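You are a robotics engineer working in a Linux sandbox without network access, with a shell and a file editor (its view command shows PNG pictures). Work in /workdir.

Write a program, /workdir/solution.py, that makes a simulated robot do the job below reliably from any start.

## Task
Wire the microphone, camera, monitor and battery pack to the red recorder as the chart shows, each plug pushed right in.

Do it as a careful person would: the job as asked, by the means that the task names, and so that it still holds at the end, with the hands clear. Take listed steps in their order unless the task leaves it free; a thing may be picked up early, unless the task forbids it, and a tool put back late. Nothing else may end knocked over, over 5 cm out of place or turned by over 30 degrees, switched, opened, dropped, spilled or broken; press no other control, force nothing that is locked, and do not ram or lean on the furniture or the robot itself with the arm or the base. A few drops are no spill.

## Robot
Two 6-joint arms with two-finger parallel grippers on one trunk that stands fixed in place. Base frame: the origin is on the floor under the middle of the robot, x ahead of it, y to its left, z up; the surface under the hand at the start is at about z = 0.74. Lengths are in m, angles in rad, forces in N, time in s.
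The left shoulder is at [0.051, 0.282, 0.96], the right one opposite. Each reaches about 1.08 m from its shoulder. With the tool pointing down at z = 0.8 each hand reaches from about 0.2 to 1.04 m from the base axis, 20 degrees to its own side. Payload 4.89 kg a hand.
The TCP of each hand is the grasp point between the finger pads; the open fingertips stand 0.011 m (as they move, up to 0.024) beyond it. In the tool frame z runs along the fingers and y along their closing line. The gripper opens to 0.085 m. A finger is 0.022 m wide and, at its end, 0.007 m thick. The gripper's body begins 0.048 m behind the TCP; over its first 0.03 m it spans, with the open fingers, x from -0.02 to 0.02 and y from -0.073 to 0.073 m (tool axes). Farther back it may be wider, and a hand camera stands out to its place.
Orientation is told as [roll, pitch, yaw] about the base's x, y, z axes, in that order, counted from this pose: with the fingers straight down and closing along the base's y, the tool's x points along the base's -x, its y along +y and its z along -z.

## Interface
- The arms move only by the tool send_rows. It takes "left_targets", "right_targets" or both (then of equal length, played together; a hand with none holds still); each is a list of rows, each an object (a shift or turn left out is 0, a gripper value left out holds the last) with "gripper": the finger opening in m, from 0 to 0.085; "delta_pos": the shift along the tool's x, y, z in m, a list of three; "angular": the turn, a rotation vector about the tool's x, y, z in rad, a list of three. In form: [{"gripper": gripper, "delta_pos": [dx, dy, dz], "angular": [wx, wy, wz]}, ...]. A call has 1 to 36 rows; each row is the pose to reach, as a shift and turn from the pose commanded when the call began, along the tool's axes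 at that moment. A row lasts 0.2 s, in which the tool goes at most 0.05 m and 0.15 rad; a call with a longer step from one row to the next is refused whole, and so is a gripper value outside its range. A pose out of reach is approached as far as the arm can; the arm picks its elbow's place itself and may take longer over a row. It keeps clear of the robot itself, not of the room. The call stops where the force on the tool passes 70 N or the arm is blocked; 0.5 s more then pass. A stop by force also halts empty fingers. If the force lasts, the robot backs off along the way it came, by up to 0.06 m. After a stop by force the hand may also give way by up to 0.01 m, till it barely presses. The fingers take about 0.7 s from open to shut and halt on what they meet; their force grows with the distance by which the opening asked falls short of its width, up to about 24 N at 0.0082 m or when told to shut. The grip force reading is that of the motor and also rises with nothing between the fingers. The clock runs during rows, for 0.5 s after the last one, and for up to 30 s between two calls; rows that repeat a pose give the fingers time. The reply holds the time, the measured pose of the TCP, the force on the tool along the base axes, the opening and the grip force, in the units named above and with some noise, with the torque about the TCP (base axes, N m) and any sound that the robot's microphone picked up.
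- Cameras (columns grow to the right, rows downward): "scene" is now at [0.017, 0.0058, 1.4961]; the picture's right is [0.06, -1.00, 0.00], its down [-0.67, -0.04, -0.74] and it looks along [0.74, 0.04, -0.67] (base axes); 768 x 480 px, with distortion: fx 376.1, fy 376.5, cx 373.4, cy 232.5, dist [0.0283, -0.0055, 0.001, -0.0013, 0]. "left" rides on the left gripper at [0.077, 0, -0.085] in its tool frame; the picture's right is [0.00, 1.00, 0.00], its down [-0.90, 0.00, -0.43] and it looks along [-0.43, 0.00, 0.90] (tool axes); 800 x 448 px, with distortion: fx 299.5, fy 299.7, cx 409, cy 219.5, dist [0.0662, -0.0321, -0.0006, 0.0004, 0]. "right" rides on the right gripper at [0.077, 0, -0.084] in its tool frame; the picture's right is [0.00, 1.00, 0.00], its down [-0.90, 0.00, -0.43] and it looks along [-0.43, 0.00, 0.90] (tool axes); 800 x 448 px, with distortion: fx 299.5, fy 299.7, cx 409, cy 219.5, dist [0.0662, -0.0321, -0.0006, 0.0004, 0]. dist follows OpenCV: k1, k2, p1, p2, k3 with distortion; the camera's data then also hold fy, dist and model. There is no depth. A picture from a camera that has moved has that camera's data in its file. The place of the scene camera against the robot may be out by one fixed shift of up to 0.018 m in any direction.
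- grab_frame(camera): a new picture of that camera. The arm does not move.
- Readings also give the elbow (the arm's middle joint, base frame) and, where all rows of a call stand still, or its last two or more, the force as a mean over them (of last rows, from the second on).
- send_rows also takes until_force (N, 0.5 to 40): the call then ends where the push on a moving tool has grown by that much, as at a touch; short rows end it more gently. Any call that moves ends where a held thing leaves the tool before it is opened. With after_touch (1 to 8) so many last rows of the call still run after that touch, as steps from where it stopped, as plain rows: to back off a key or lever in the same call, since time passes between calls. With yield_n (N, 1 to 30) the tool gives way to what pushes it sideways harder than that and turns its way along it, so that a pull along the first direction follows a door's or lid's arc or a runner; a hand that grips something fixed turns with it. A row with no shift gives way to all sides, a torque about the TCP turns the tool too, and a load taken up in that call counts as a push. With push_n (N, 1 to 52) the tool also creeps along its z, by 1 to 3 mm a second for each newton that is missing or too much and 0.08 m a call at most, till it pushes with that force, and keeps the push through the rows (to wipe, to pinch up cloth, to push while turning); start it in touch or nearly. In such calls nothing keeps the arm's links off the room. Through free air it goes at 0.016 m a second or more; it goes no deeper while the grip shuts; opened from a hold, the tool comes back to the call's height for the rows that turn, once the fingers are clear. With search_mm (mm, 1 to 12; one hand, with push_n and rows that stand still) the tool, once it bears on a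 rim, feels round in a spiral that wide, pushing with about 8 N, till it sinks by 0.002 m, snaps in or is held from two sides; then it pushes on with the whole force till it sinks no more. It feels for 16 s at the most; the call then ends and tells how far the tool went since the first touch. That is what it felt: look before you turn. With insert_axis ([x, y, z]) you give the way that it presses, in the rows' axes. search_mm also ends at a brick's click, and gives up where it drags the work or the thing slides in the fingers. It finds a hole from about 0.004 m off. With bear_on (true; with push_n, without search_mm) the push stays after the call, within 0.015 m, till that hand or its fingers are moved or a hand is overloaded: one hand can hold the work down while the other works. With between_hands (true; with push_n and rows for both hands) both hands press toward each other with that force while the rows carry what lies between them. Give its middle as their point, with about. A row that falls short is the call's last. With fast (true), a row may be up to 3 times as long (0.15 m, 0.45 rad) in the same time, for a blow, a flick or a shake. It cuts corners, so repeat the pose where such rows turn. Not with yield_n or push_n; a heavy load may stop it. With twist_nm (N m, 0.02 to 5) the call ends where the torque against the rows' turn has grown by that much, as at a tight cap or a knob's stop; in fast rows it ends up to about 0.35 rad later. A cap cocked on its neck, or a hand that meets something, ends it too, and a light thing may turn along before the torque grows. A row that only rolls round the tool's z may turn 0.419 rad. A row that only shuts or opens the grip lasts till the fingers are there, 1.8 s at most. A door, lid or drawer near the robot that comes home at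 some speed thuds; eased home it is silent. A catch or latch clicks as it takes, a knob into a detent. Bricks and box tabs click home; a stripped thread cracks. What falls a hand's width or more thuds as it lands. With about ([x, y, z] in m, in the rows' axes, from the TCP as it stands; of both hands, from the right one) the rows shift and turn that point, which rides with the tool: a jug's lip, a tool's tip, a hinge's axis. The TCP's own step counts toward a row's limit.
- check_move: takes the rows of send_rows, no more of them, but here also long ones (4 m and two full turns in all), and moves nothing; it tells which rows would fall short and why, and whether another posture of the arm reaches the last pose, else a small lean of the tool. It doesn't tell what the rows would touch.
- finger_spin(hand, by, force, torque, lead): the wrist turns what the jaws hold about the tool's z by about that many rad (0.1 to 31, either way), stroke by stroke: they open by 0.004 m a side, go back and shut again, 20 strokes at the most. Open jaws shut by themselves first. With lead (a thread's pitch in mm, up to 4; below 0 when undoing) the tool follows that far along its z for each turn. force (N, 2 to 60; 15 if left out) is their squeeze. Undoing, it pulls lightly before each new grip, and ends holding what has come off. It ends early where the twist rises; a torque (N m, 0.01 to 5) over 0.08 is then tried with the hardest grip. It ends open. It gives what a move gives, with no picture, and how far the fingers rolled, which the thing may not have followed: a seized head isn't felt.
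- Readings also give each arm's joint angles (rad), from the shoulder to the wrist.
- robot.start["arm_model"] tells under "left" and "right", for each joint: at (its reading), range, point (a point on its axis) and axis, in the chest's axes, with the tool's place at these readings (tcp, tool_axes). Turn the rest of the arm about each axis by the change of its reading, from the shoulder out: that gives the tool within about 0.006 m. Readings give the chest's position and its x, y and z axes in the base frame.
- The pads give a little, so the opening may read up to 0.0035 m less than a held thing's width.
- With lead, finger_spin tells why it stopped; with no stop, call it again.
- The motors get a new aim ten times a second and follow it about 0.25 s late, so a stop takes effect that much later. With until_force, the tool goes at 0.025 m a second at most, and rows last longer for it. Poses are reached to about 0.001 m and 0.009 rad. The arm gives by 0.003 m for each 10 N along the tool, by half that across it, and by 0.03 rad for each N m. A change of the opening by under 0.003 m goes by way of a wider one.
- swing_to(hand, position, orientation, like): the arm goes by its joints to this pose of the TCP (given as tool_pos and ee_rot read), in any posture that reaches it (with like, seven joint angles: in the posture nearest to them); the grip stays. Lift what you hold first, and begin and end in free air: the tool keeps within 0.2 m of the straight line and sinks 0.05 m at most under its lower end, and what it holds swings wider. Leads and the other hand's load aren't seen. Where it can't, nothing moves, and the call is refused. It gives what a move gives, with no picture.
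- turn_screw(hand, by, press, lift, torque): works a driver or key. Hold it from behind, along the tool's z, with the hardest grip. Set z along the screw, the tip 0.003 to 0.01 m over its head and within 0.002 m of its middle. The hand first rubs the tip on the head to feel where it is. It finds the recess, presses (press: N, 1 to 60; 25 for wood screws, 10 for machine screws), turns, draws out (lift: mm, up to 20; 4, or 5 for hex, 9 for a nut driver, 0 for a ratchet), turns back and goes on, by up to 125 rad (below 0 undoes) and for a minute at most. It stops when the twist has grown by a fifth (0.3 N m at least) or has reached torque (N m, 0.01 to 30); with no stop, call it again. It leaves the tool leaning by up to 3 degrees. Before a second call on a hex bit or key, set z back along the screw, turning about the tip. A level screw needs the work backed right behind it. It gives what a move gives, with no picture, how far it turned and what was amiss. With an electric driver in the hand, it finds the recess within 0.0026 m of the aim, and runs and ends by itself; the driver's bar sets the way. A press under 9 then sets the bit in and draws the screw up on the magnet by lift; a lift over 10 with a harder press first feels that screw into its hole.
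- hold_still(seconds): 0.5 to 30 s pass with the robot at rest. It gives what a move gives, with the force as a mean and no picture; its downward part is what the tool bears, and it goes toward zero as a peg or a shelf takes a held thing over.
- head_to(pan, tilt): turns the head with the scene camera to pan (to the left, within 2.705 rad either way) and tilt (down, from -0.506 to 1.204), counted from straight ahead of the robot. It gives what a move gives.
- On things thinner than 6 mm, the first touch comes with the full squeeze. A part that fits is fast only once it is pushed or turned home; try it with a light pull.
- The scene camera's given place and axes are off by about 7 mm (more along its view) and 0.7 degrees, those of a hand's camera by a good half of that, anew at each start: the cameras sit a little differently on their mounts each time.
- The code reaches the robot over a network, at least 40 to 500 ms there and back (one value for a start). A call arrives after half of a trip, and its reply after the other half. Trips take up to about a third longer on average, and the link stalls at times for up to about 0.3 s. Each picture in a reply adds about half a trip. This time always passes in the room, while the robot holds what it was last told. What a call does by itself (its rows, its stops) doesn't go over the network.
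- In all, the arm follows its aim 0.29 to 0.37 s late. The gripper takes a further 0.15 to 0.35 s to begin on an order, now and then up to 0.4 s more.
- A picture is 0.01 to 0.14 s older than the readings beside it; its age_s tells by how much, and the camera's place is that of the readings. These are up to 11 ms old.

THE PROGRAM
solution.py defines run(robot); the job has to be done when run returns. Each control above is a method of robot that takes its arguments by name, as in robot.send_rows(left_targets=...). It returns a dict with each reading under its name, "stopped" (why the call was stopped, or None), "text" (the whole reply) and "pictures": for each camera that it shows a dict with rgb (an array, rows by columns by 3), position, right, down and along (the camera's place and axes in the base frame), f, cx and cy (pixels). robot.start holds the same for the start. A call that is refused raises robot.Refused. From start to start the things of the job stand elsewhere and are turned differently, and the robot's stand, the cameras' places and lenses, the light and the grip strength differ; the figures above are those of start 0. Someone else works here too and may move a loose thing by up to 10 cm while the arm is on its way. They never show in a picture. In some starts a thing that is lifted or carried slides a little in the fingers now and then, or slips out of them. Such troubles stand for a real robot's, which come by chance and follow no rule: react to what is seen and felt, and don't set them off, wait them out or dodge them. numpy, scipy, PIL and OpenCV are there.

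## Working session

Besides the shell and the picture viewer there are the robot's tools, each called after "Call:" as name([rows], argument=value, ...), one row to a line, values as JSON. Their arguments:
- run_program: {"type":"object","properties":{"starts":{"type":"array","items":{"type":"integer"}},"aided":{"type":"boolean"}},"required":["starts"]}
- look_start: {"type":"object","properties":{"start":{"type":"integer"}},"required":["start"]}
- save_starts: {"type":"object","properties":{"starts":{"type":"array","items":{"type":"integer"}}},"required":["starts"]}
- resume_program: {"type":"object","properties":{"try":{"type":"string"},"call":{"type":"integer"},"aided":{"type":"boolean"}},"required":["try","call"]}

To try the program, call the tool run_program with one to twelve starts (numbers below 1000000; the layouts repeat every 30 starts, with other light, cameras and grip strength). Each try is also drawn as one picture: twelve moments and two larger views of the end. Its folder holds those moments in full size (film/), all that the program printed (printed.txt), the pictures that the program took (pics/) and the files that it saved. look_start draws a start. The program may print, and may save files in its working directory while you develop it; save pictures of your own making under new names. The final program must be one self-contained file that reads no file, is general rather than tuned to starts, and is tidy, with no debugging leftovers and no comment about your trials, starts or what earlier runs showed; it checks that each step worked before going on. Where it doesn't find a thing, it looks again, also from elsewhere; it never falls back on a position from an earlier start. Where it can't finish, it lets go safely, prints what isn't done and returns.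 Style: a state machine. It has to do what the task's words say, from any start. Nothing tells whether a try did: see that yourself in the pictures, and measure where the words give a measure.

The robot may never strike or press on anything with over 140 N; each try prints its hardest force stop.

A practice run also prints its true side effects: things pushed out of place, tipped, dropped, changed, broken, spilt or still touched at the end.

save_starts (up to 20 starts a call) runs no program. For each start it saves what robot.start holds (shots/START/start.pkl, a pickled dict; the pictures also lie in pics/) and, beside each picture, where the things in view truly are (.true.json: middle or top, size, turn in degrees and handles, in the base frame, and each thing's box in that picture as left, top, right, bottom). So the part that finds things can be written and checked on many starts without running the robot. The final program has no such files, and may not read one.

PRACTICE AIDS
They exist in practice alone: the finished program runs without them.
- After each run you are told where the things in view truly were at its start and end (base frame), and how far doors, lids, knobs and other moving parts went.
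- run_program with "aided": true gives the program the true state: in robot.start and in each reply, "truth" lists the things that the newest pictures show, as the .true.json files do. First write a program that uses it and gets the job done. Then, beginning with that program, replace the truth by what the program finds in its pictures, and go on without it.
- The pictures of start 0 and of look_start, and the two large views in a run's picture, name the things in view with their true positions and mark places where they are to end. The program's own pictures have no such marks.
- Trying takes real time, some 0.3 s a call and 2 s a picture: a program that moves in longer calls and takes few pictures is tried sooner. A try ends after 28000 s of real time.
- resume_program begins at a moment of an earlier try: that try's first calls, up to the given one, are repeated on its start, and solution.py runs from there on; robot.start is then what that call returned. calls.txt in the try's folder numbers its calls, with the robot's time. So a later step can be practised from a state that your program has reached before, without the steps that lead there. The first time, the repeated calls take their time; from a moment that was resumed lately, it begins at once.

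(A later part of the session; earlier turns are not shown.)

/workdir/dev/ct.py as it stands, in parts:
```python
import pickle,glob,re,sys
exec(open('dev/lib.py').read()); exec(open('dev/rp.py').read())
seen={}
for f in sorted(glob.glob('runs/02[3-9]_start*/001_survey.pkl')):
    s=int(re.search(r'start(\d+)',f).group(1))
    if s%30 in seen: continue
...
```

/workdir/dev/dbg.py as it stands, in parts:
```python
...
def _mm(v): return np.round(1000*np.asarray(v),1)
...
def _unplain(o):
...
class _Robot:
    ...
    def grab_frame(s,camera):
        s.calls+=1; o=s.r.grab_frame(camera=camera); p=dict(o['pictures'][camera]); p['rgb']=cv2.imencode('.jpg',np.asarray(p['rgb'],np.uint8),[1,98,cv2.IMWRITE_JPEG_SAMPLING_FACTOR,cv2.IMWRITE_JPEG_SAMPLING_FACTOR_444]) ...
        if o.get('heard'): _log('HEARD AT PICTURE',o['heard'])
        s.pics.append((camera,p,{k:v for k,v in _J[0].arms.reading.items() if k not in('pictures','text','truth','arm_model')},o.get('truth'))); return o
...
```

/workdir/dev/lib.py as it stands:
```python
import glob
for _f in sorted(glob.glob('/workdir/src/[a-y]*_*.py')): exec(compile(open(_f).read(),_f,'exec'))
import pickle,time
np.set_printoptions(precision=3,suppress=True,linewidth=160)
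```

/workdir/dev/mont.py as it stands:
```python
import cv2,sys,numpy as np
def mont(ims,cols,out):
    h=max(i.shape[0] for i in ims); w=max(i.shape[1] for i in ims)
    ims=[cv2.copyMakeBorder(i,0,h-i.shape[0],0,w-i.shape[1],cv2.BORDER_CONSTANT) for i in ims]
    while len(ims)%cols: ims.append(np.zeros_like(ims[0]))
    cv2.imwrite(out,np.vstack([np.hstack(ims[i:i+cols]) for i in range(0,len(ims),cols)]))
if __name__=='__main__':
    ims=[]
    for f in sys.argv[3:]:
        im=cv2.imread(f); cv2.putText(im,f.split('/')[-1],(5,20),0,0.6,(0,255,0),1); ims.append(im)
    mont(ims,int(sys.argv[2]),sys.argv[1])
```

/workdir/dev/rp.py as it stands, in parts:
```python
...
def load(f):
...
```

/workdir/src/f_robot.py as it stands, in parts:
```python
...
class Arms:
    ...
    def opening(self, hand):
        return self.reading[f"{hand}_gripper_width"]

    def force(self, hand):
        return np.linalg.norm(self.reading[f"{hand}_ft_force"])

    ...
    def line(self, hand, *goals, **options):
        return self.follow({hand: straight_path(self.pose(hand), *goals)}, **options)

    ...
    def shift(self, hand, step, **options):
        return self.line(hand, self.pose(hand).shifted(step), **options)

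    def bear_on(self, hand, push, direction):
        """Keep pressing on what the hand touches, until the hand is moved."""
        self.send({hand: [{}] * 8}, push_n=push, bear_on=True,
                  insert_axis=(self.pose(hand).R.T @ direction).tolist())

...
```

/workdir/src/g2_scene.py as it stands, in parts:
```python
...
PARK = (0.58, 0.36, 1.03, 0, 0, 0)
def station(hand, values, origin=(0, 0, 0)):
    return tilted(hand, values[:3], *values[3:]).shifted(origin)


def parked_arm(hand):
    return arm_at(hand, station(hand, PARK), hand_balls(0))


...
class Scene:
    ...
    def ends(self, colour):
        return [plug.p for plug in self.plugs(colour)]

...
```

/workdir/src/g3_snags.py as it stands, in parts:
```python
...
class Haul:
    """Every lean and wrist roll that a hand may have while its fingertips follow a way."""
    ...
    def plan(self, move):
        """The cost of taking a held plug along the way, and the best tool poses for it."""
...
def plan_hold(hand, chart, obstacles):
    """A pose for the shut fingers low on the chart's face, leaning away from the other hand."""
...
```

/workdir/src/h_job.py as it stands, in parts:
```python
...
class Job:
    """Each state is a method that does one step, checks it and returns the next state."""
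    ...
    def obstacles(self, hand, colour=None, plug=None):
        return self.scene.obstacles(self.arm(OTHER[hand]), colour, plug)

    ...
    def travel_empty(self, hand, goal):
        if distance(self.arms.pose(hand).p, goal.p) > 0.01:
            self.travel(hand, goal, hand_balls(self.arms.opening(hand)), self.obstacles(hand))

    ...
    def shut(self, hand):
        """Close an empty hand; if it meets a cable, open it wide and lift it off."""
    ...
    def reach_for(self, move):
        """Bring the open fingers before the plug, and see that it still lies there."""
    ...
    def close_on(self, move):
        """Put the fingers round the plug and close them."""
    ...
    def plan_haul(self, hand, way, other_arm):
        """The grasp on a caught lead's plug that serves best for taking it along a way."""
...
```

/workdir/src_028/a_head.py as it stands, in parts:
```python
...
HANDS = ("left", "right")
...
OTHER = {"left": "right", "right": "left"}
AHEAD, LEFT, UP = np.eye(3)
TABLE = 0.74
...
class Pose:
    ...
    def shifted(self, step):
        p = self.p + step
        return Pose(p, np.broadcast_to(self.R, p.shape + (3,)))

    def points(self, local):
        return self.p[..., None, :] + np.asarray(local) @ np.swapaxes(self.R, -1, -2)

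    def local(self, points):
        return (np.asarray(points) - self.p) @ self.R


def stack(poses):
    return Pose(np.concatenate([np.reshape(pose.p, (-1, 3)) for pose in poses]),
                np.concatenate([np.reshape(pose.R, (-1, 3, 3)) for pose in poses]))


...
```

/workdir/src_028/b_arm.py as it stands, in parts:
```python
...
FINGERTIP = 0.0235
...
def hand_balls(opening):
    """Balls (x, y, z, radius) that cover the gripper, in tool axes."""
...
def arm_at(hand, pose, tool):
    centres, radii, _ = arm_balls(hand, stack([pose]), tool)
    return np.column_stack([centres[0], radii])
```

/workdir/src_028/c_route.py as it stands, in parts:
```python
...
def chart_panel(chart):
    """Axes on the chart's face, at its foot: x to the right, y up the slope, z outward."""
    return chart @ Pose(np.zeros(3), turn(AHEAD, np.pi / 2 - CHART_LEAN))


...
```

View /workdir/view/a.png

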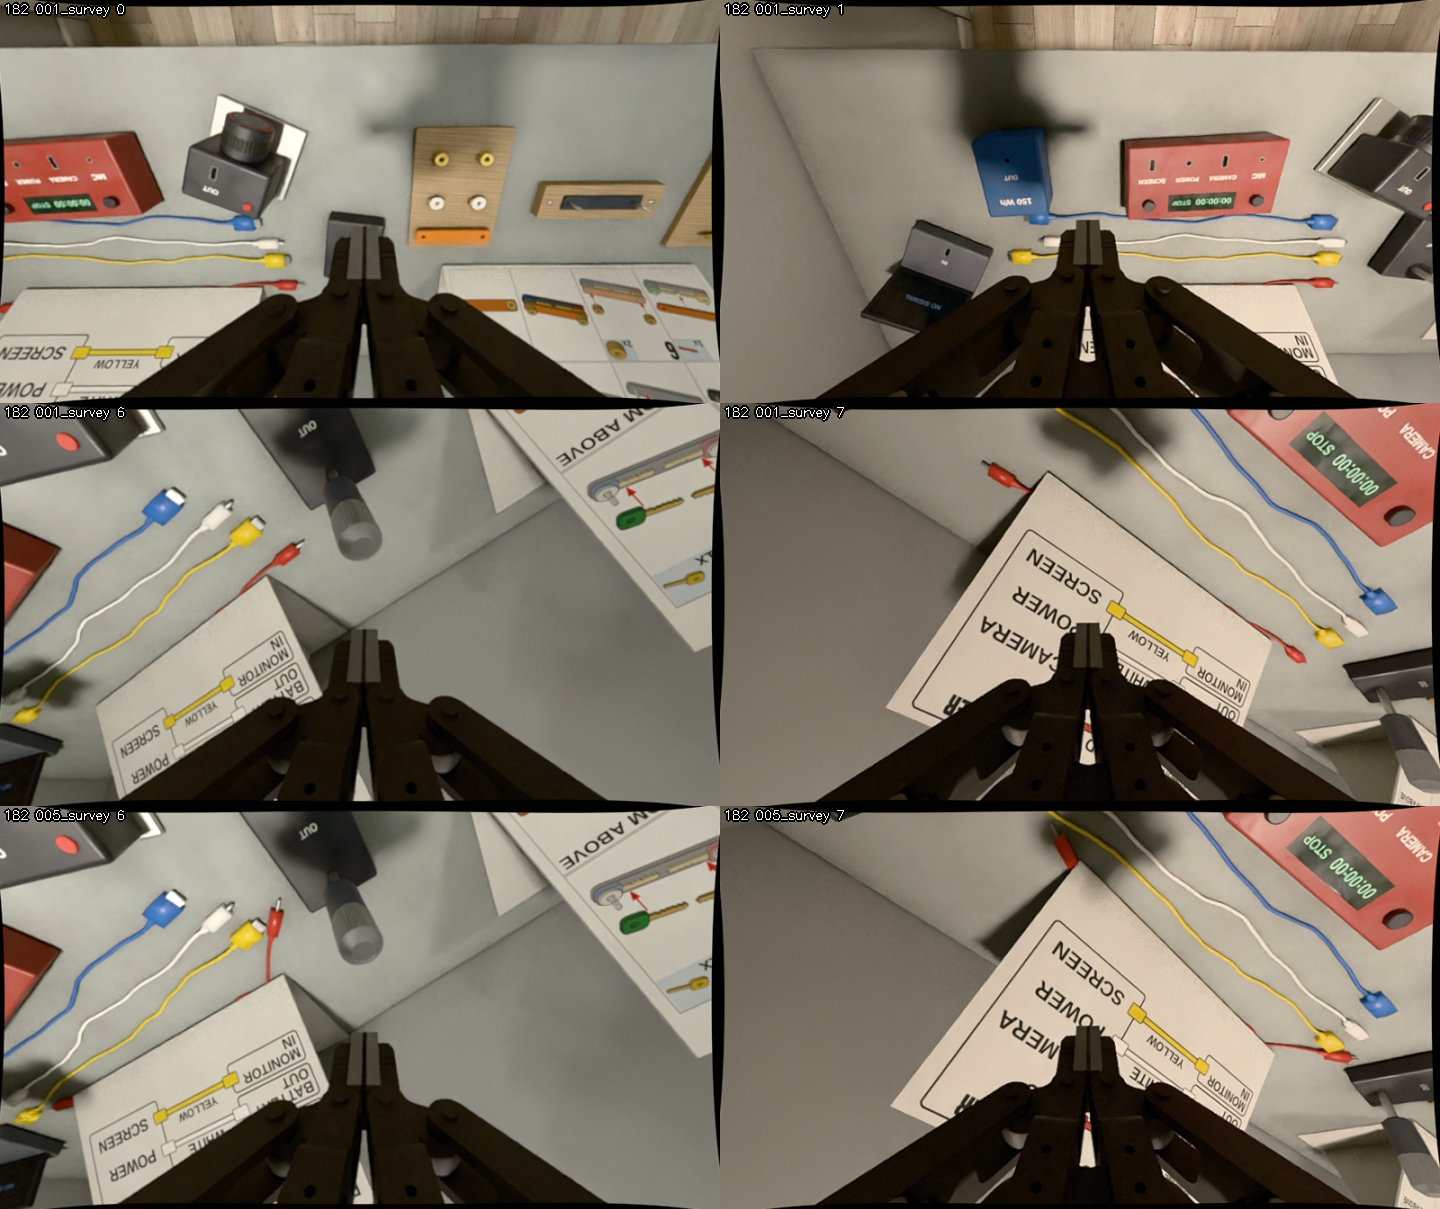

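```bash
cd /workdir && cat dev/xbase.py | cut -c1-220; python3 - <<'E'
import cv2,glob,numpy as np,pickle
ims=[]
for s in (17,2,9):
    row=[]
    for n in ('a0','a2'):
        o=pickle.load(open(f'runs/018_start{s}/{n}.pkl','rb'))
        p=o['pictures']['left'] if 'pictures' in o else o
        im=p['rgb']; im=cv2.imdecode(im,1) if im.ndim==1 else im
        row.append(np.ascontiguousarray(im[...,::-1]))
    ims.append(np.hstack(row))
cv2.imwrite('view/a.png',np.vstack(ims))
E
```

```text
import pickle,time
np.set_printoptions(precision=3,suppress=True,linewidth=160)
def layout_of(robot):
    k=np.r_[robot.start['left_tool_pos'],robot.start['right_tool_pos']]
    return min(TRUTH,key=lambda s:np.linalg.norm(k-TRUTH[s]['key']))
def true_plug(t,name):
    x,y,z,yaw=t[name]; a=np.array([-np.sin(np.radians(yaw)),np.cos(np.radians(yaw)),0])*(1 if name[-1]=='L' else -1)
    kind=LEADS[name[:-1]]
    return Pose(np.array([x,y,max(z,0.7465)])-a*(kind.tip-RELIEF)/2,frame(a,UP))
def true_boxes(t):
    B=[]
    for n in SOLIDS:
        if n in t: B+=device_boxes(n,on_table(t[n][0],t[n][1],np.radians(t[n][2])))
    c=t['chart']; chart=on_table(c[0],c[1],np.radians(c[2])); O=Pose(np.zeros(3),np.eye(3))
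    room=[box(O,(c[0]+0.19,-1,0),(2,1,2)),box(O,(0,-2,0),(2,c[1]-0.57,2)),box(O,(c[0]-0.05,c[1]+0.46,0),(2,2,1.01)),box(O,(c[0]-0.36,c[1]+0.46,0),(2,2,0.78))]
    return B,chart_boxes(chart),room,box(O,(c[0]-0.37,-1,0),(2,2,TABLE)),chart
def xgrasps(plug,kind,pitches,yaws,rolls,flips=(0,1)):
    g=np.array(list(itertools.product(pitches,yaws,rolls,flips)),float); a=np.radians(g)
    R=plug.R@turn(AHEAD,a[:,1])@turn(UP,a[:,2])@turn(LEFT,-a[:,0])@turn(UP,g[:,3]*np.pi)
    op=kind.width+0.014
    F=plug.p+np.outer(0.003*np.cos(a[:,0]),plug.R[:,2]); F[:,2]=TABLE+0.001+0.011*np.abs(R[:,2,0])+(op/2+0.007)*np.abs(R[:,2,1])
    return Pose(F-FINGERTIP*R[...,2],R),g,op
class XA(Arms):
    def snap(s,cam,name):
        r=s.robot.grab_frame(camera=cam); pickle.dump((r,s.reading),open(f'{name}.pkl','wb')); return r
    def go(s,h,goal,tool,obs,opening=None,tether=None,**kw):
        path=find_route(h,s.pose(h),goal,tool,obs,tether)
        if path is None: print('NO ROUTE',h,goal.p); raise Trouble('no route')
        st=s.follow({h:path},opening,**kw)
        if st: print('STOP',h,st)
    def other(s,h):
        c,r,_=arm_balls(OTHER[h],stack([s.pose(OTHER[h])]),hand_balls(s.opening(OTHER[h]))); return np.column_stack([c[0],r])Traceback (most recent call last):
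  File "<stdin>", line 8, in <module>
TypeError: tuple indices must be integers or slices, not str
```

View /workdir/view/a.png

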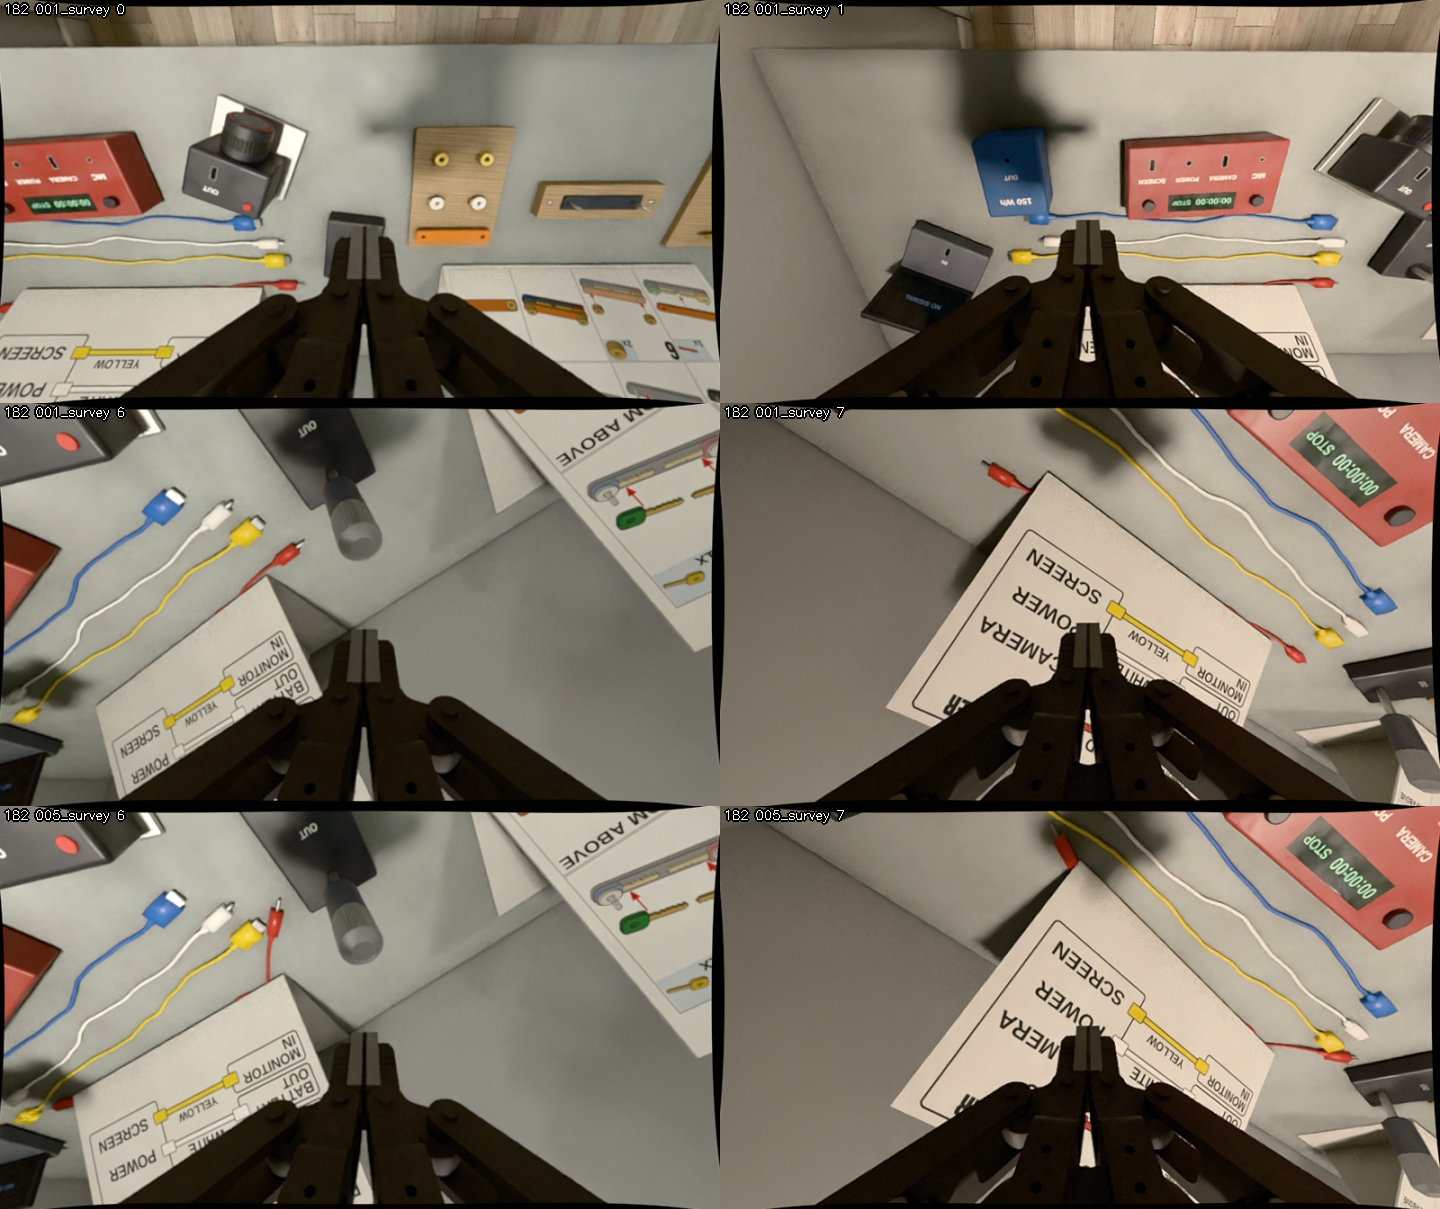

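```bash
cd /workdir && python3 - <<'E'
import cv2,glob,numpy as np,pickle
ims=[]
for s in (17,2,9):
    row=[]
    for n in ('a0','a2'):
        o=pickle.load(open(f'runs/018_start{s}/{n}.pkl','rb'))[0]
        im=np.asarray(o['pictures']['left']['rgb'],np.uint8)
        row.append(np.ascontiguousarray(im[...,::-1]))
        print(s,n,[(t['name'],t['centre'],t.get('top_z'),t.get('tilt')) for t in o.get('truth',[]) if t['name'] in('red lead','red plug','wiring chart')])
    ims.append(np.hstack(row))
cv2.imwrite('view/b.png',np.vstack(ims))
E
```

```text
17 a0 [('red lead', [1.022, -0.058, 0.746], 0.748, None), ('red plug', [1.012, 0.203, 0.746], None, 90), ('red plug', [1.021, -0.318, 0.746], None, 90), ('wiring chart', [1.104, -0.064, 0.873], None, 0)]
17 a2 [('red lead', [1.024, -0.058, 0.771], 0.775, None), ('red plug', [1.013, 0.199, 0.752], None, 65), ('red plug', [1.022, -0.314, 0.753], None, 62), ('wiring chart', [1.124, -0.064, 0.885], None, 9)]
2 a0 [('red lead', [0.975, -0.114, 0.745], 0.747, None), ('red plug', [0.941, 0.142, 0.746], None, 90), ('red plug', [0.994, -0.373, 0.746], None, 90), ('wiring chart', [1.054, -0.114, 0.873], None, 0)]
2 a2 [('red lead', [0.976, -0.114, 0.769], 0.773, None), ('red plug', [0.938, 0.138, 0.75], None, 74), ('red plug', [0.996, -0.369, 0.752], None, 67), ('wiring chart', [1.074, -0.114, 0.885], None, 9)]
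9 a0 [('red lead', [0.976, -0.003, 0.747], 0.749, None), ('red plug', [0.955, 0.256, 0.746], None, 90), ('red plug', [0.978, -0.262, 0.748], None, 90), ('wiring chart', [1.054, -0.002, 0.873], None, 0)]
9 a2 [('red lead', [0.978, -0.003, 0.771], 0.774, None), ('red plug', [0.964, 0.252, 0.753], None, 63), ('red plug', [0.981, -0.258, 0.752], None, 66), ('wiring chart', [1.074, -0.002, 0.885], None, 9)]
```

```bash
cd /workdir && cat > dev/side.py <<'E'
exec(open('dev/lib.py').read()); exec(open('dev/rp.py').read())
import re
S={}
for f in sorted(glob.glob('runs/02[6-9]_start*/001_survey.pkl')):
    s=int(re.search(r'start(\d+)',f).group(1))
    try: sc=_unplain(pickle.load(open(f,'rb'))['after'])['scene']
    except Exception as e: continue
    if sc and len(sc.loose['red'])==2 and s%30 in (2,6,9,11,12,13,14,16,17,19,21,23,24,25,26,27,29): S[s%30]=sc
ims=[]
for s,sc in sorted(S.items()):
    im=np.full((200,500,3),255,np.uint8); ch=sc.room.chart
    def px(p): q=ch.local(p); return np.round(np.stack([250+q[...,0]*420,75-q[...,1]*420],-1)).astype(np.int32)
    for name,solids in sc.room.solids().items():
        if name in('table','walls','chart'): continue
        for P,h in solids:
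            c=P.points(np.array([(-1,-1,0),(1,-1,0),(1,1,0),(-1,1,0)])*h); top=P.p[2]+h[2]-TABLE
            cv2.polylines(im,[px(c)],True,(0,0,0) if top>0.1 else (150,150,150),1)
    cv2.polylines(im,[px(ch.points([(-.21,0,0),(.21,0,0),(.21,.19,0),(-.21,.19,0)]))],True,(0,150,0),1)
    cv2.line(im,tuple(px(ch.points([(.565,-1,0)])[0]).tolist()),tuple(px(ch.points([(.565,1,0)])[0]).tolist()),(0,0,0))
    for col,bg in dict(red=(0,0,255),yellow=(0,200,230),white=(180,180,180),blue=(255,0,0)).items():
        for q in px(sc.cables[col]): cv2.circle(im,tuple(q.tolist()),0,bg)
        for p in sc.loose[col]: cv2.line(im,*[tuple(x.tolist()) for x in px(p.points([(0,0,-.02),(0,0,.025)]))],bg,4)
    cv2.putText(im,f'{s} x{ch.p[0]:.2f} y{ch.p[1]:.2f}',(180,30),0,0.5,(0,0,0)); im[:,-1]=0; im[-1]=0; ims.append(im)
mont(ims,3,'view/a.png')
E
python3 dev/side.py && echo ok
```

```text
ok
```

View /workdir/view/a.png

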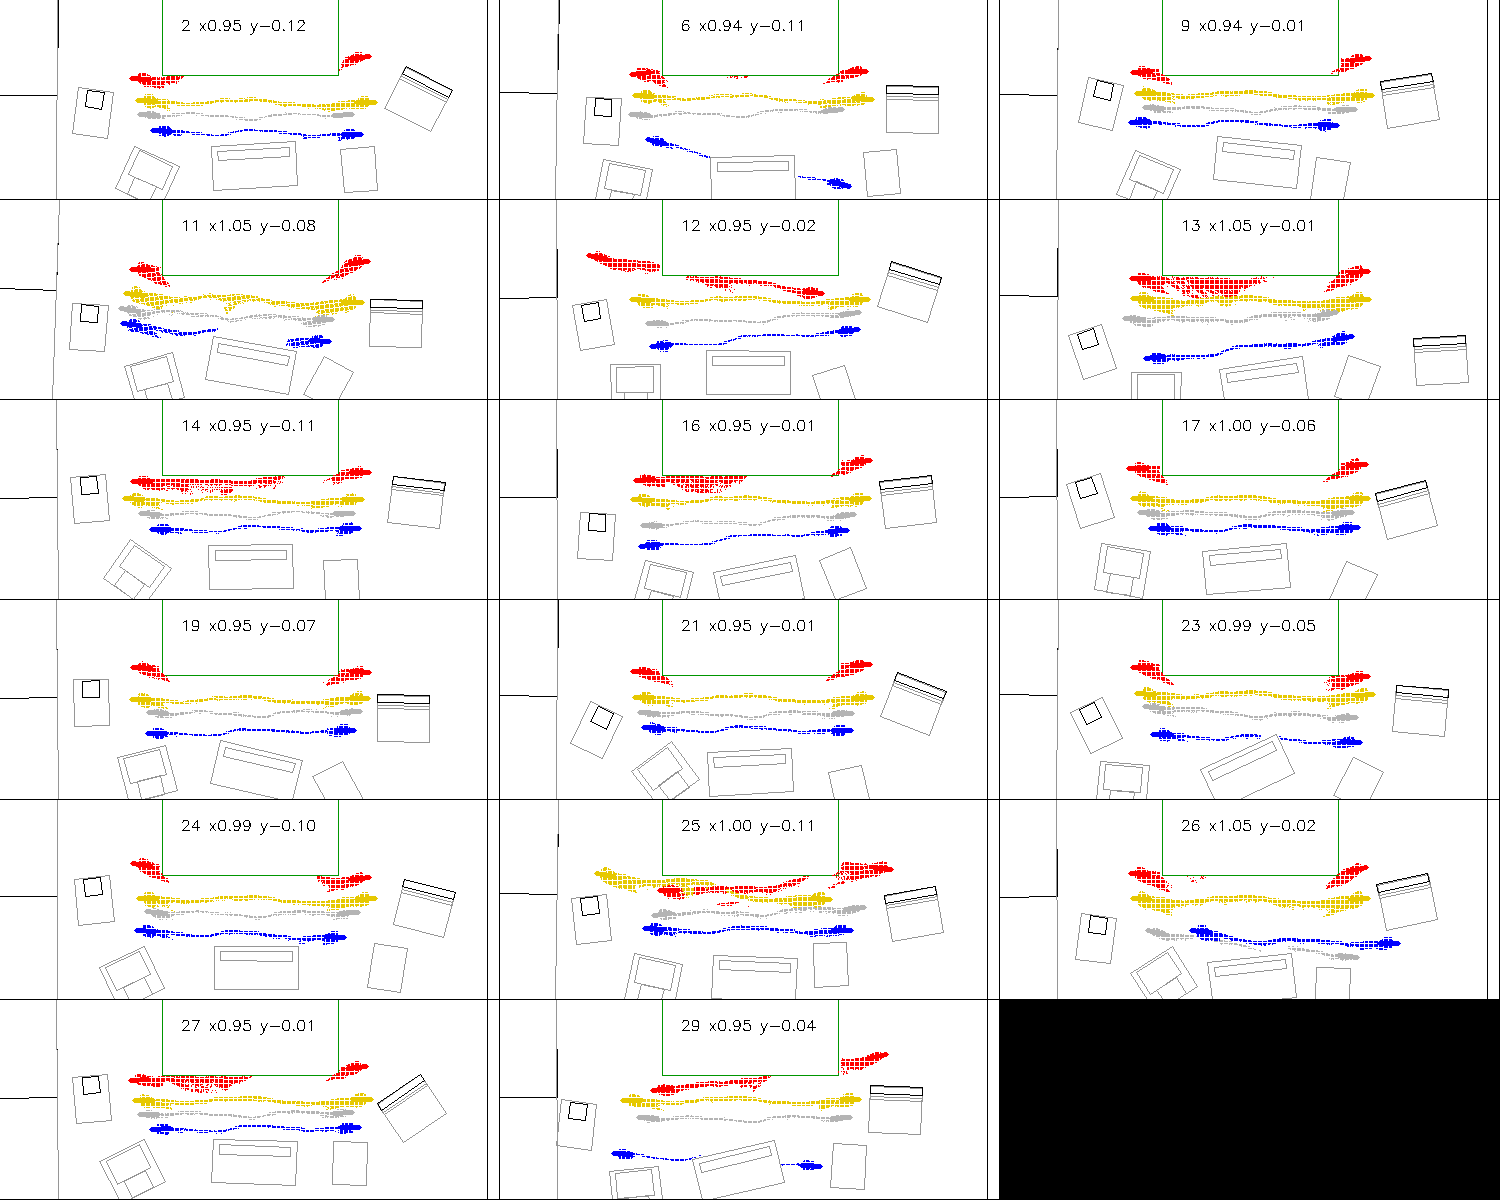

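```bash
cd /workdir && grep -h took runs/029_start{193,204,191}/log.txt | head -30; cat dev/mk.sh; cat src/g2_scene.py
```

```text
   survey took 171s cpu 9s file 1
   choose took 0s cpu 0s file 2
   draw_nearer took 101s cpu 2s file 3
   survey took 146s cpu 9s file 4
   choose took 0s cpu 0s file 5
   draw_nearer took 1s cpu 1s file 5
   take_caught took 56s cpu 6s file 6
   hold_chart took 19s cpu 1s file 6
   draw_out took 113s cpu 2s file 6
   lay_down took 43s cpu 0s file 6
   let_go took 10s cpu 0s file 7
   survey took 111s cpu 9s file 8
   choose took 0s cpu 0s file 9
   survey took 188s cpu 9s file 1
   choose took 0s cpu 0s file 2
   draw_nearer took 97s cpu 2s file 3
   survey took 143s cpu 9s file 4
   choose took 0s cpu 0s file 5
   draw_nearer took 0s cpu 0s file 5
   take_caught took 48s cpu 5s file 6
   hold_chart took 23s cpu 1s file 6
   draw_out took 133s cpu 2s file 6
   lay_down took 70s cpu 0s file 6
   let_go took 10s cpu 0s file 7
   survey took 105s cpu 9s file 8
   choose took 0s cpu 0s file 9
   survey took 173s cpu 9s file 1
   choose took 0s cpu 0s file 2
   draw_nearer took 201s cpu 4s file 3
   survey took 141s cpu 10s file 4
#!/bin/bash
cd /workdir; cat src/[a-y]*_*.py dev/dbg.py $@ > solution.py; python3 -c "import solution"
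# --------------------------------------------------------------------- planning

# A pose of the left hand (x, y, z, then degrees about x, y and z); the right mirrors it.
PARK = (0.58, 0.36, 1.03, 0, 0, 0)


def station(hand, values, origin=(0, 0, 0)):
    return tilted(hand, values[:3], *values[3:]).shifted(origin)


def parked_arm(hand):
    return arm_at(hand, station(hand, PARK), hand_balls(0))


@dataclass
class Move:
    """What a hand is to do with a plug: put it in a socket, or else lay it down at a spot."""
    hand: str
    colour: str
    plug: Pose
    grasp: Grasp
    cost: float = 0.0
    socket: Socket = None
    spin: float = 0.0
    spot: Pose = None

    def likeness(self, other):
        """0 for another plug or purpose, 1 for the same, and 2 if the grasp is the same too."""
        if (self.colour != other.colour or (self.socket is None) != (other.socket is None)
                or distance(self.plug.p, other.plug.p) > 0.12):
            return 0
        return 1 + int(angle_between(self.grasp.tool.R, other.grasp.tool.R) < 0.15)


def cheapest(moves):
    return min(moves, key=lambda move: move.cost, default=None)


def least_cost(moves):
    return min((move.cost for move in moves), default=np.inf)


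@dataclass
class Scene:
    """What the last look showed, and which sockets have their plugs."""
    room: Room
    plugged: dict = field(default_factory=dict)   # by socket, the turn of its plug
    doubted: list = field(default_factory=list)   # sockets whose plugs may have come loose
    cables: dict = field(default_factory=dict)    # by colour, places on the lead
    loose: dict = field(default_factory=dict)     # by colour, poses of the loose plugs

    def open_sockets(self, colour=None):
        return [socket for socket in SOCKETS
                if socket not in self.plugged and colour in (None, socket.colour)]

    def other_end(self, colour, plug):
        ends = [end for end in self.ends(colour) if distance(end, plug.p) > 0.012]
        return ends[0] if ends else plug.p - 0.3 * plug.R[:, 2]

    def obstacles(self, other_arm, colour=None, plug=None):
        """All that is in a hand's way, but for a colour's whole lead or the plug to be taken."""
        def counts(its_colour, places, reach):
            if its_colour != colour:
                return np.ones(np.shape(places)[:-1], bool)
            return distance(places, plug.p) > reach if plug else np.zeros(np.shape(places)[:-1], bool)

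        balls = [other_arm + [0, 0, 0, 0.025]]
        stem = [(0, 0, z, CABLE / 2) for z in (-0.028, -0.036, -0.044)]
        for socket, spin in self.plugged.items():
            seated = self.room.seated(socket, spin)
            if not plug or distance(seated.p, plug.p) > 0.012:
                balls.append(placed(seated, np.vstack([plug_balls(LEADS[socket.colour]), stem])))
        # Loose plugs may be brushed, as they slide aside.
        balls += [placed(other, plug_balls(LEADS[its_colour])) - [0, 0, 0, 0.003] for its_colour in LEADS
                  for other in self.loose[its_colour] if counts(its_colour, other.p, 0.012)]
        cables = np.vstack([places[counts(its_colour, places, 0.13)]
                            for its_colour, places in self.cables.items()])
        for end in itertools.chain(*map(self.ends, LEADS)):
            cables = cables[distance(cables, end) > 0.022]
        return Obstacles(self.room.boxes(), np.vstack(balls), cables)

    # ---- keeping up with what is seen

    def update(self, sights, pops):
        """Find the cables and loose plugs anew; a pop that no empty socket explains puts all in doubt."""
        found = find_cables(sights, self.room)
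        self.cables = {colour: places[places[:, 3] > 0.7, :3] for colour, places in found.items()}
        signs = {socket: self.sign_of_plug(sights, socket) for socket in self.plugged}
        for colour, places in found.items():
            filled = sorted(set(WIRING[colour]) & set(signs), key=signs.get)
            suspects = [socket for socket in filled if pops and signs[socket] < 0.9]
            for socket in filled:
                apart = distance(places[:, :3], self.room.seated(socket).p)
                places = places[apart > (0.02 if socket in suspects else 0.04)]
            wanted = 2 - len(filled)
            self.loose[colour] = [
                plug for plug in find_plugs(sights, colour, places, wanted + len(suspects))
                if all(distance(plug.p, self.room.seated(socket).p) > 0.015 for socket in filled)]
            for socket in suspects[:max(len(self.loose[colour]) - wanted, 0)]:
                del self.plugged[socket]
            self.drop_strays(colour)
            self.fill_gaps(sights, colour)
        if len(signs) - len(self.plugged) < pops:
            self.doubted = sorted(self.plugged, key=lambda socket: signs[socket] < 0)

    def plugs(self, colour):
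        seated = [self.room.seated(socket) for socket in WIRING[colour] if socket in self.plugged]
        return seated + self.loose[colour]

    def ends(self, colour):
        return [plug.p for plug in self.plugs(colour)]

    def fill_gaps(self, sights, colour):
        """Follow a lead that rises from a socket through the places where few views show it."""
        plugs = self.plugs(colour)
        if len(plugs) == 2 > len(self.loose[colour]):
            courses = [follow_lead(sights, self.room, colour, *ends) for ends in (plugs, plugs[::-1])]
            self.cables[colour] = np.vstack([self.cables[colour], max(courses, key=lambda course: course[0])[1]])

    def drop_strays(self, colour):
        """Forget specks, and places that the lead is too short to reach."""
        places = self.cables[colour]
        detour = sum(distance(places, end) for end in self.ends(colour))
        self.cables[colour] = places[(run_lengths(places) > 0.035) & (detour < LEADS[colour].length + 0.07)]

    def sign_of_plug(self, sights, socket):
        """1 or more if a lead of the right colour is seen to rise from a socket, below 0 if not."""
        seated = self.room.seated(socket)
        x, y, z = (self.cables[socket.colour] - seated.p).T
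        if np.any((z > -0.005) & (z < 0.08) & (np.hypot(x, y) < 0.008 + 0.35 * z)):
            return 1.0
        stem = seated.points(np.outer(np.linspace(-0.035, 0.005, 9), UP))
        return sum(sight.support(socket.colour, stem).mean() for sight in sights)

    def all_seen(self):
        return all(len(self.loose[colour]) == len(self.open_sockets(colour)) for colour in LEADS)

    def guess_lead(self, move):
        """Until the next look, take a lead that was just moved to arch to its other end."""
        colour = move.colour
        self.cables[colour] = np.zeros((0, 3))
        if move.socket in self.plugged:
            others = [socket for socket in WIRING[colour] if socket != move.socket]
            a = self.room.seated(move.socket).p
            b = self.room.seated(others[0]).p if others[0] in self.plugged else self.other_end(colour, move.plug)
            far_share = 1 if others[0] in self.plugged else 0.2
            t, rise = combinations(np.linspace(0.05, 0.95, 40), (0.10, 0.15, 0.21))[..., None]
            self.cables[colour] = (a + t * t * (3 - 2 * t) * (b - a)
                                   + 3 * t * (1 - t) * (1 - t + t * far_share) * rise * UP)
        self.loose[colour] = []

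    # ---- choosing the next move

    def tasks(self):
        """The open sockets in their order, each with the loose plug that is meant for it."""
        meant = {}
        for colour, (recorder, device) in WIRING.items():
            sockets = [socket for socket in (device, recorder) if socket not in self.plugged]
            plugs = sorted(self.loose[colour], key=lambda plug: distance(plug.p, self.room.mouth(device).p))
            if len(plugs) < len(sockets):
                sockets = sorted(sockets, key=lambda socket: sum(
                    distance(plug.p, self.room.mouth(socket).p) for plug in plugs))
            meant.update(zip(sockets, plugs))
        return [(socket, meant[socket]) for socket in SOCKETS if socket in meant]

    def plan(self, history):
        """The first plug in the order that can be wired well, or else brought to where it can."""
        def priced(moves, delay):
            for move in moves:
                move.cost += delay + 3 * sum(move.likeness(earlier) ** 1.3 for earlier in history)
                move.cost += 7 * sum(bool(move.spot and earlier.spot) for earlier in history
                                     if earlier.colour == move.colour)
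            return moves

        moves, waiting = [], self.open_sockets()
        flat_waits = any(socket.device == "recorder" and LEADS[socket.colour].flat for socket in waiting)
        for socket, plug in self.tasks():
            crowds = flat_waits and socket.device == "recorder" and not LEADS[socket.colour].flat
            delay = 8 * waiting.index(socket) + 15 * (socket.colour != waiting[0].colour) + 30 * crowds
            if delay < least_cost(moves):
                moves += priced(self.plan_wiring(plug, socket), delay)
            if delay + 20 < least_cost(moves):
                moves += priced(self.plan_shifts(plug, socket), delay)
        if least_cost(moves) > 2 * HOPELESS:
            raise Trouble("no loose plug is seen within reach")
        return cheapest(moves)

    def grasps(self, hand, colour, plug, other_arm, best_pitch, options):
        return grasp_options(hand, plug, (LEADS[colour].width, THICK),
                             self.obstacles(other_arm, colour, plug), best_pitch, **options)

    def plan_wiring(self, plug, socket):
        """Moves that take a plug straight to its socket."""
        colour, moves = socket.colour, []
        for hand in HANDS:
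            other_arm = parked_arm(OTHER[hand])
            grasps = self.grasps(hand, colour, plug, other_arm, 45, FOR_WIRING)
            obstacles, other_end = self.obstacles(other_arm, colour), self.other_end(colour, plug)
            insertions = {}
            for k in np.flatnonzero(grasps.cost < 50)[np.argsort(grasps.cost[grasps.cost < 50])]:
                grasp = grasps[k]
                way = tuple(grasp.held.R.round(2).flat)
                if way not in insertions:
                    insertions[way] = plan_insertion(hand, grasp, socket, self.room, obstacles, other_end)
                cost, spin = insertions[way]
                cost += LEADS[colour].flat * (grasp.roll / 0.11) ** 2
                if cost < HOPELESS:
                    moves.append(Move(hand, colour, plug, grasp, grasp.cost + cost, socket, spin))
        return moves

    def plan_press(self, socket, history):
        """A move that takes hold of a plug in its socket, to push it home again, or None."""
        colour, spin = socket.colour, self.plugged[socket]
        plug, moves = self.room.seated(socket, spin), []
        for hand in HANDS:
            grasps = self.grasps(hand, colour, plug, parked_arm(OTHER[hand]), 45, FOR_WIRING)
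            moves += [Move(hand, colour, plug, grasps[k], grasps.cost[k], socket, spin)
                      for k in np.flatnonzero(grasps.cost < 50)]
        for move in moves:
            move.cost += 5 * sum(move.likeness(earlier) for earlier in history)
        return cheapest(moves)

    def plan_shifts(self, plug, socket):
        """Moves that lay a plug, taken by its body or its cable, where it can be wired from."""
        colour, moves = socket.colour, []
        for hand in HANDS:
            other_arm = parked_arm(OTHER[hand])
            grasps = [self.grasps(hand, colour, plug, other_arm, 80, FOR_SHIFTING).best()]
            if grasps[0].cost > 8:
                grasps += pinch_options(hand, plug, self.cables[colour],
                                        self.obstacles(other_arm, colour, plug))
            moves += [Move(hand, colour, plug, grasp, grasp.cost) for grasp in grasps if grasp.cost < 60]
        moves = sorted(moves, key=lambda move: move.cost)[:2]
        for move in moves:
            cost, move.spot = self.best_spot(move, socket)
            move.cost = 12 + 0.7 * move.cost + cost
        return [move for move in moves if move.cost < HOPELESS]

    def best_spot(self, move, socket):
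        """Where to lay a plug so that it is easy to wire from there, and the cost of doing both."""
        colour, plug, kind = move.colour, move.plug, LEADS[move.colour]
        around = self.obstacles(parked_arm(OTHER[move.hand]), colour)
        other_end = self.other_end(colour, plug)
        dx, dy, swing = combinations(np.arange(-0.2, 0.21, 0.02), np.arange(-0.21, 0.22, 0.03),
                                     np.radians(range(-100, 101, 20)))
        spots = Pose(np.column_stack([plug.p[0] + dx, plug.p[1] + dy, TABLE + THICK / 2 + 0 * dx]),
                     turn(UP, yaw_of(plug.R[:, 2]) + swing) @ frame(AHEAD, UP))
        span = distance(spots.p, other_end)
        cost = 15 * np.hypot(dx, dy) + 0.5 * np.abs(swing)
        cost += HOPELESS * (distance(spots.p, plug.p) + 0.06 * np.abs(swing) < 0.025)
        # The cable is springy: the plug stays put if it points away from the other end, well out.
        cost += 3 * (1 - np.sum(spots.R[..., 2] * unit(level(spots.p - other_end)), 1))
        cost += 15 * np.maximum(0.7 * kind.length - span, 0)
        longest = distance(plug.p, other_end)
        if len(self.loose[colour]) == 2:
            cost += 100 * np.maximum(longest - 0.03 - span, 0)
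            longest += 0.15
        cost += 200 * np.maximum(span - max(kind.length - 0.07, longest), 0)
        margin = spots.points([(0, 0, z) for z in (-0.04, -0.015, 0.015)]), 0.02
        cost += 4 * nearness(around.clearance(*margin, table=False), 0.006)
        cost += 2 * pressing(around.cable_clearance(*margin), 0.005)
        cost += HOPELESS * (np.abs(self.room.chart.local(spots.p)[:, 1] + 0.16) > 0.14)
        few = np.argsort(cost)[:400]
        spots, cost = spots[few], cost[few]
        body = body_balls(kind.width + 0.009)
        cost += pose_cost(move.hand, laying(move.grasp, plug, spots), body, around)
        retake = spots @ Pose(np.array([0.019, 0, -0.0145]), turn(LEFT, -np.pi / 4))
        rough = np.minimum(*(pose_cost(hand, retake.shifted(0.015 * AHEAD), body,
                                       self.obstacles(parked_arm(OTHER[hand]), colour)) for hand in HANDS))
        few = np.argsort(cost + rough)[:6]
        others = [other for other in self.loose[colour] if distance(other.p, plug.p) > 0.012]
        later = replace(self, cables={**self.cables, colour: np.zeros((0, 3))},
                        loose={**self.loose, colour: others})
        totals = [cost[k] + min(least_cost(later.plan_wiring(spots[k], socket)), HOPELESS) for k in few]
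        return min(totals), spots[few[np.argmin(totals)]]
```

```bash
cd /workdir && cat > dev/x8.py <<'E'
WAYS={'right':[(0.02,0.31,0.012,0),(0.02,0.38,0.03,0),(0.015,0.45,0.07,0),(0.01,0.49,0.15,0),(0.0,0.5,0.28,0),(-0.02,0.5,0.42,0)],
      'left':[(0.02,0.30,0.012,0),(0.02,0.36,0.04,0),(0.02,0.40,0.10,0),(0.01,0.42,0.22,0),(0,0.46,0.33,0),(-0.02,0.52,0.40,0)]}
def xpull(self):
    arms,snag,chart=self.arms,self.snag,self.scene.room.chart
    if min(snag.entries.values())>0.14: hand=max(HANDS,key=lambda h:-chart.local(snag.ends[h].p)[1]) if _N[0]>=0 else 'left'
    else: hand=max(snag.entries,key=snag.entries.get)
    other=OTHER[hand]; u,a,z=chart.local(snag.ends[hand].p)
    way=[(a,abs(u)+0.004,0.004,0)]+[w for w in WAYS[hand] if w[1]>abs(u)+0.02]
    self.travel_empty(other,station(other,PARK))
    hold=plan_hold(other,chart,self.scene.obstacles(parked_arm(hand)))
    move=self.plan_haul(hand,way,arm_at(other,hold,hand_balls(0)))
    print(hand,_mm(list(snag.entries.values())),'cost',round(move.cost),'pitch',round(np.degrees(np.arccos(move.grasp.held.R[2,2]))),'roll',round(np.degrees(move.grasp.roll)))
    self.reach_for(move); self.close_on(move); arms.shift(hand,0.002*UP)
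    along=hold.R[:,2]; self.travel_empty(other,hold.shifted(-0.04*along)); self.shut(other)
    arms.line(other,hold.shifted(0.012*along),until_force=6); arms.bear_on(other,12,-chart_panel(chart).R[:,2])
    def tell():
        o=arms.robot.r.grab_frame(camera='scene'); T=o.get('truth',[])
        cv2.imwrite(f's{_N[0]}_{arms.robot.calls}.jpg',np.asarray(o['pictures']['scene']['rgb'],np.uint8)[...,::-1])
        print('  |',[(t['name'][-5:],_mm(chart.local(t['centre'])).round().astype(int).tolist())+((t['yaw'],) if 'chart' in t['name'] else ()) for t in T if t['name'] in('red plug','wiring chart')])
    haul=Haul(hand,chart,way,self.obstacles(hand,'red')); high=0
    for k,(pose,place) in enumerate(zip(haul.plan(move)[1],haul.places)):
        st=arms.line(hand,pose,until_force=16); q=chart.local(arms.pose(hand).points([(0,0,FINGERTIP)])[0])
        print(f'{abs(q[0])*1000:.0f}/{q[2]*1000:.0f}:{arms.force(hand):.0f}/{arms.force(other):.0f}{"!" if st else ""}',end=' ')
        high+=arms.force(hand)>14
        if k%6==5: tell()
        if high>3 or arms.opening(hand)<0.008: break
    print('w',arms.opening(hand)); tell(); raise _Abort
Job.draw_nearer=xpull
E
dev/mk.sh dev/x8.py
```

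```text
(no output)
```

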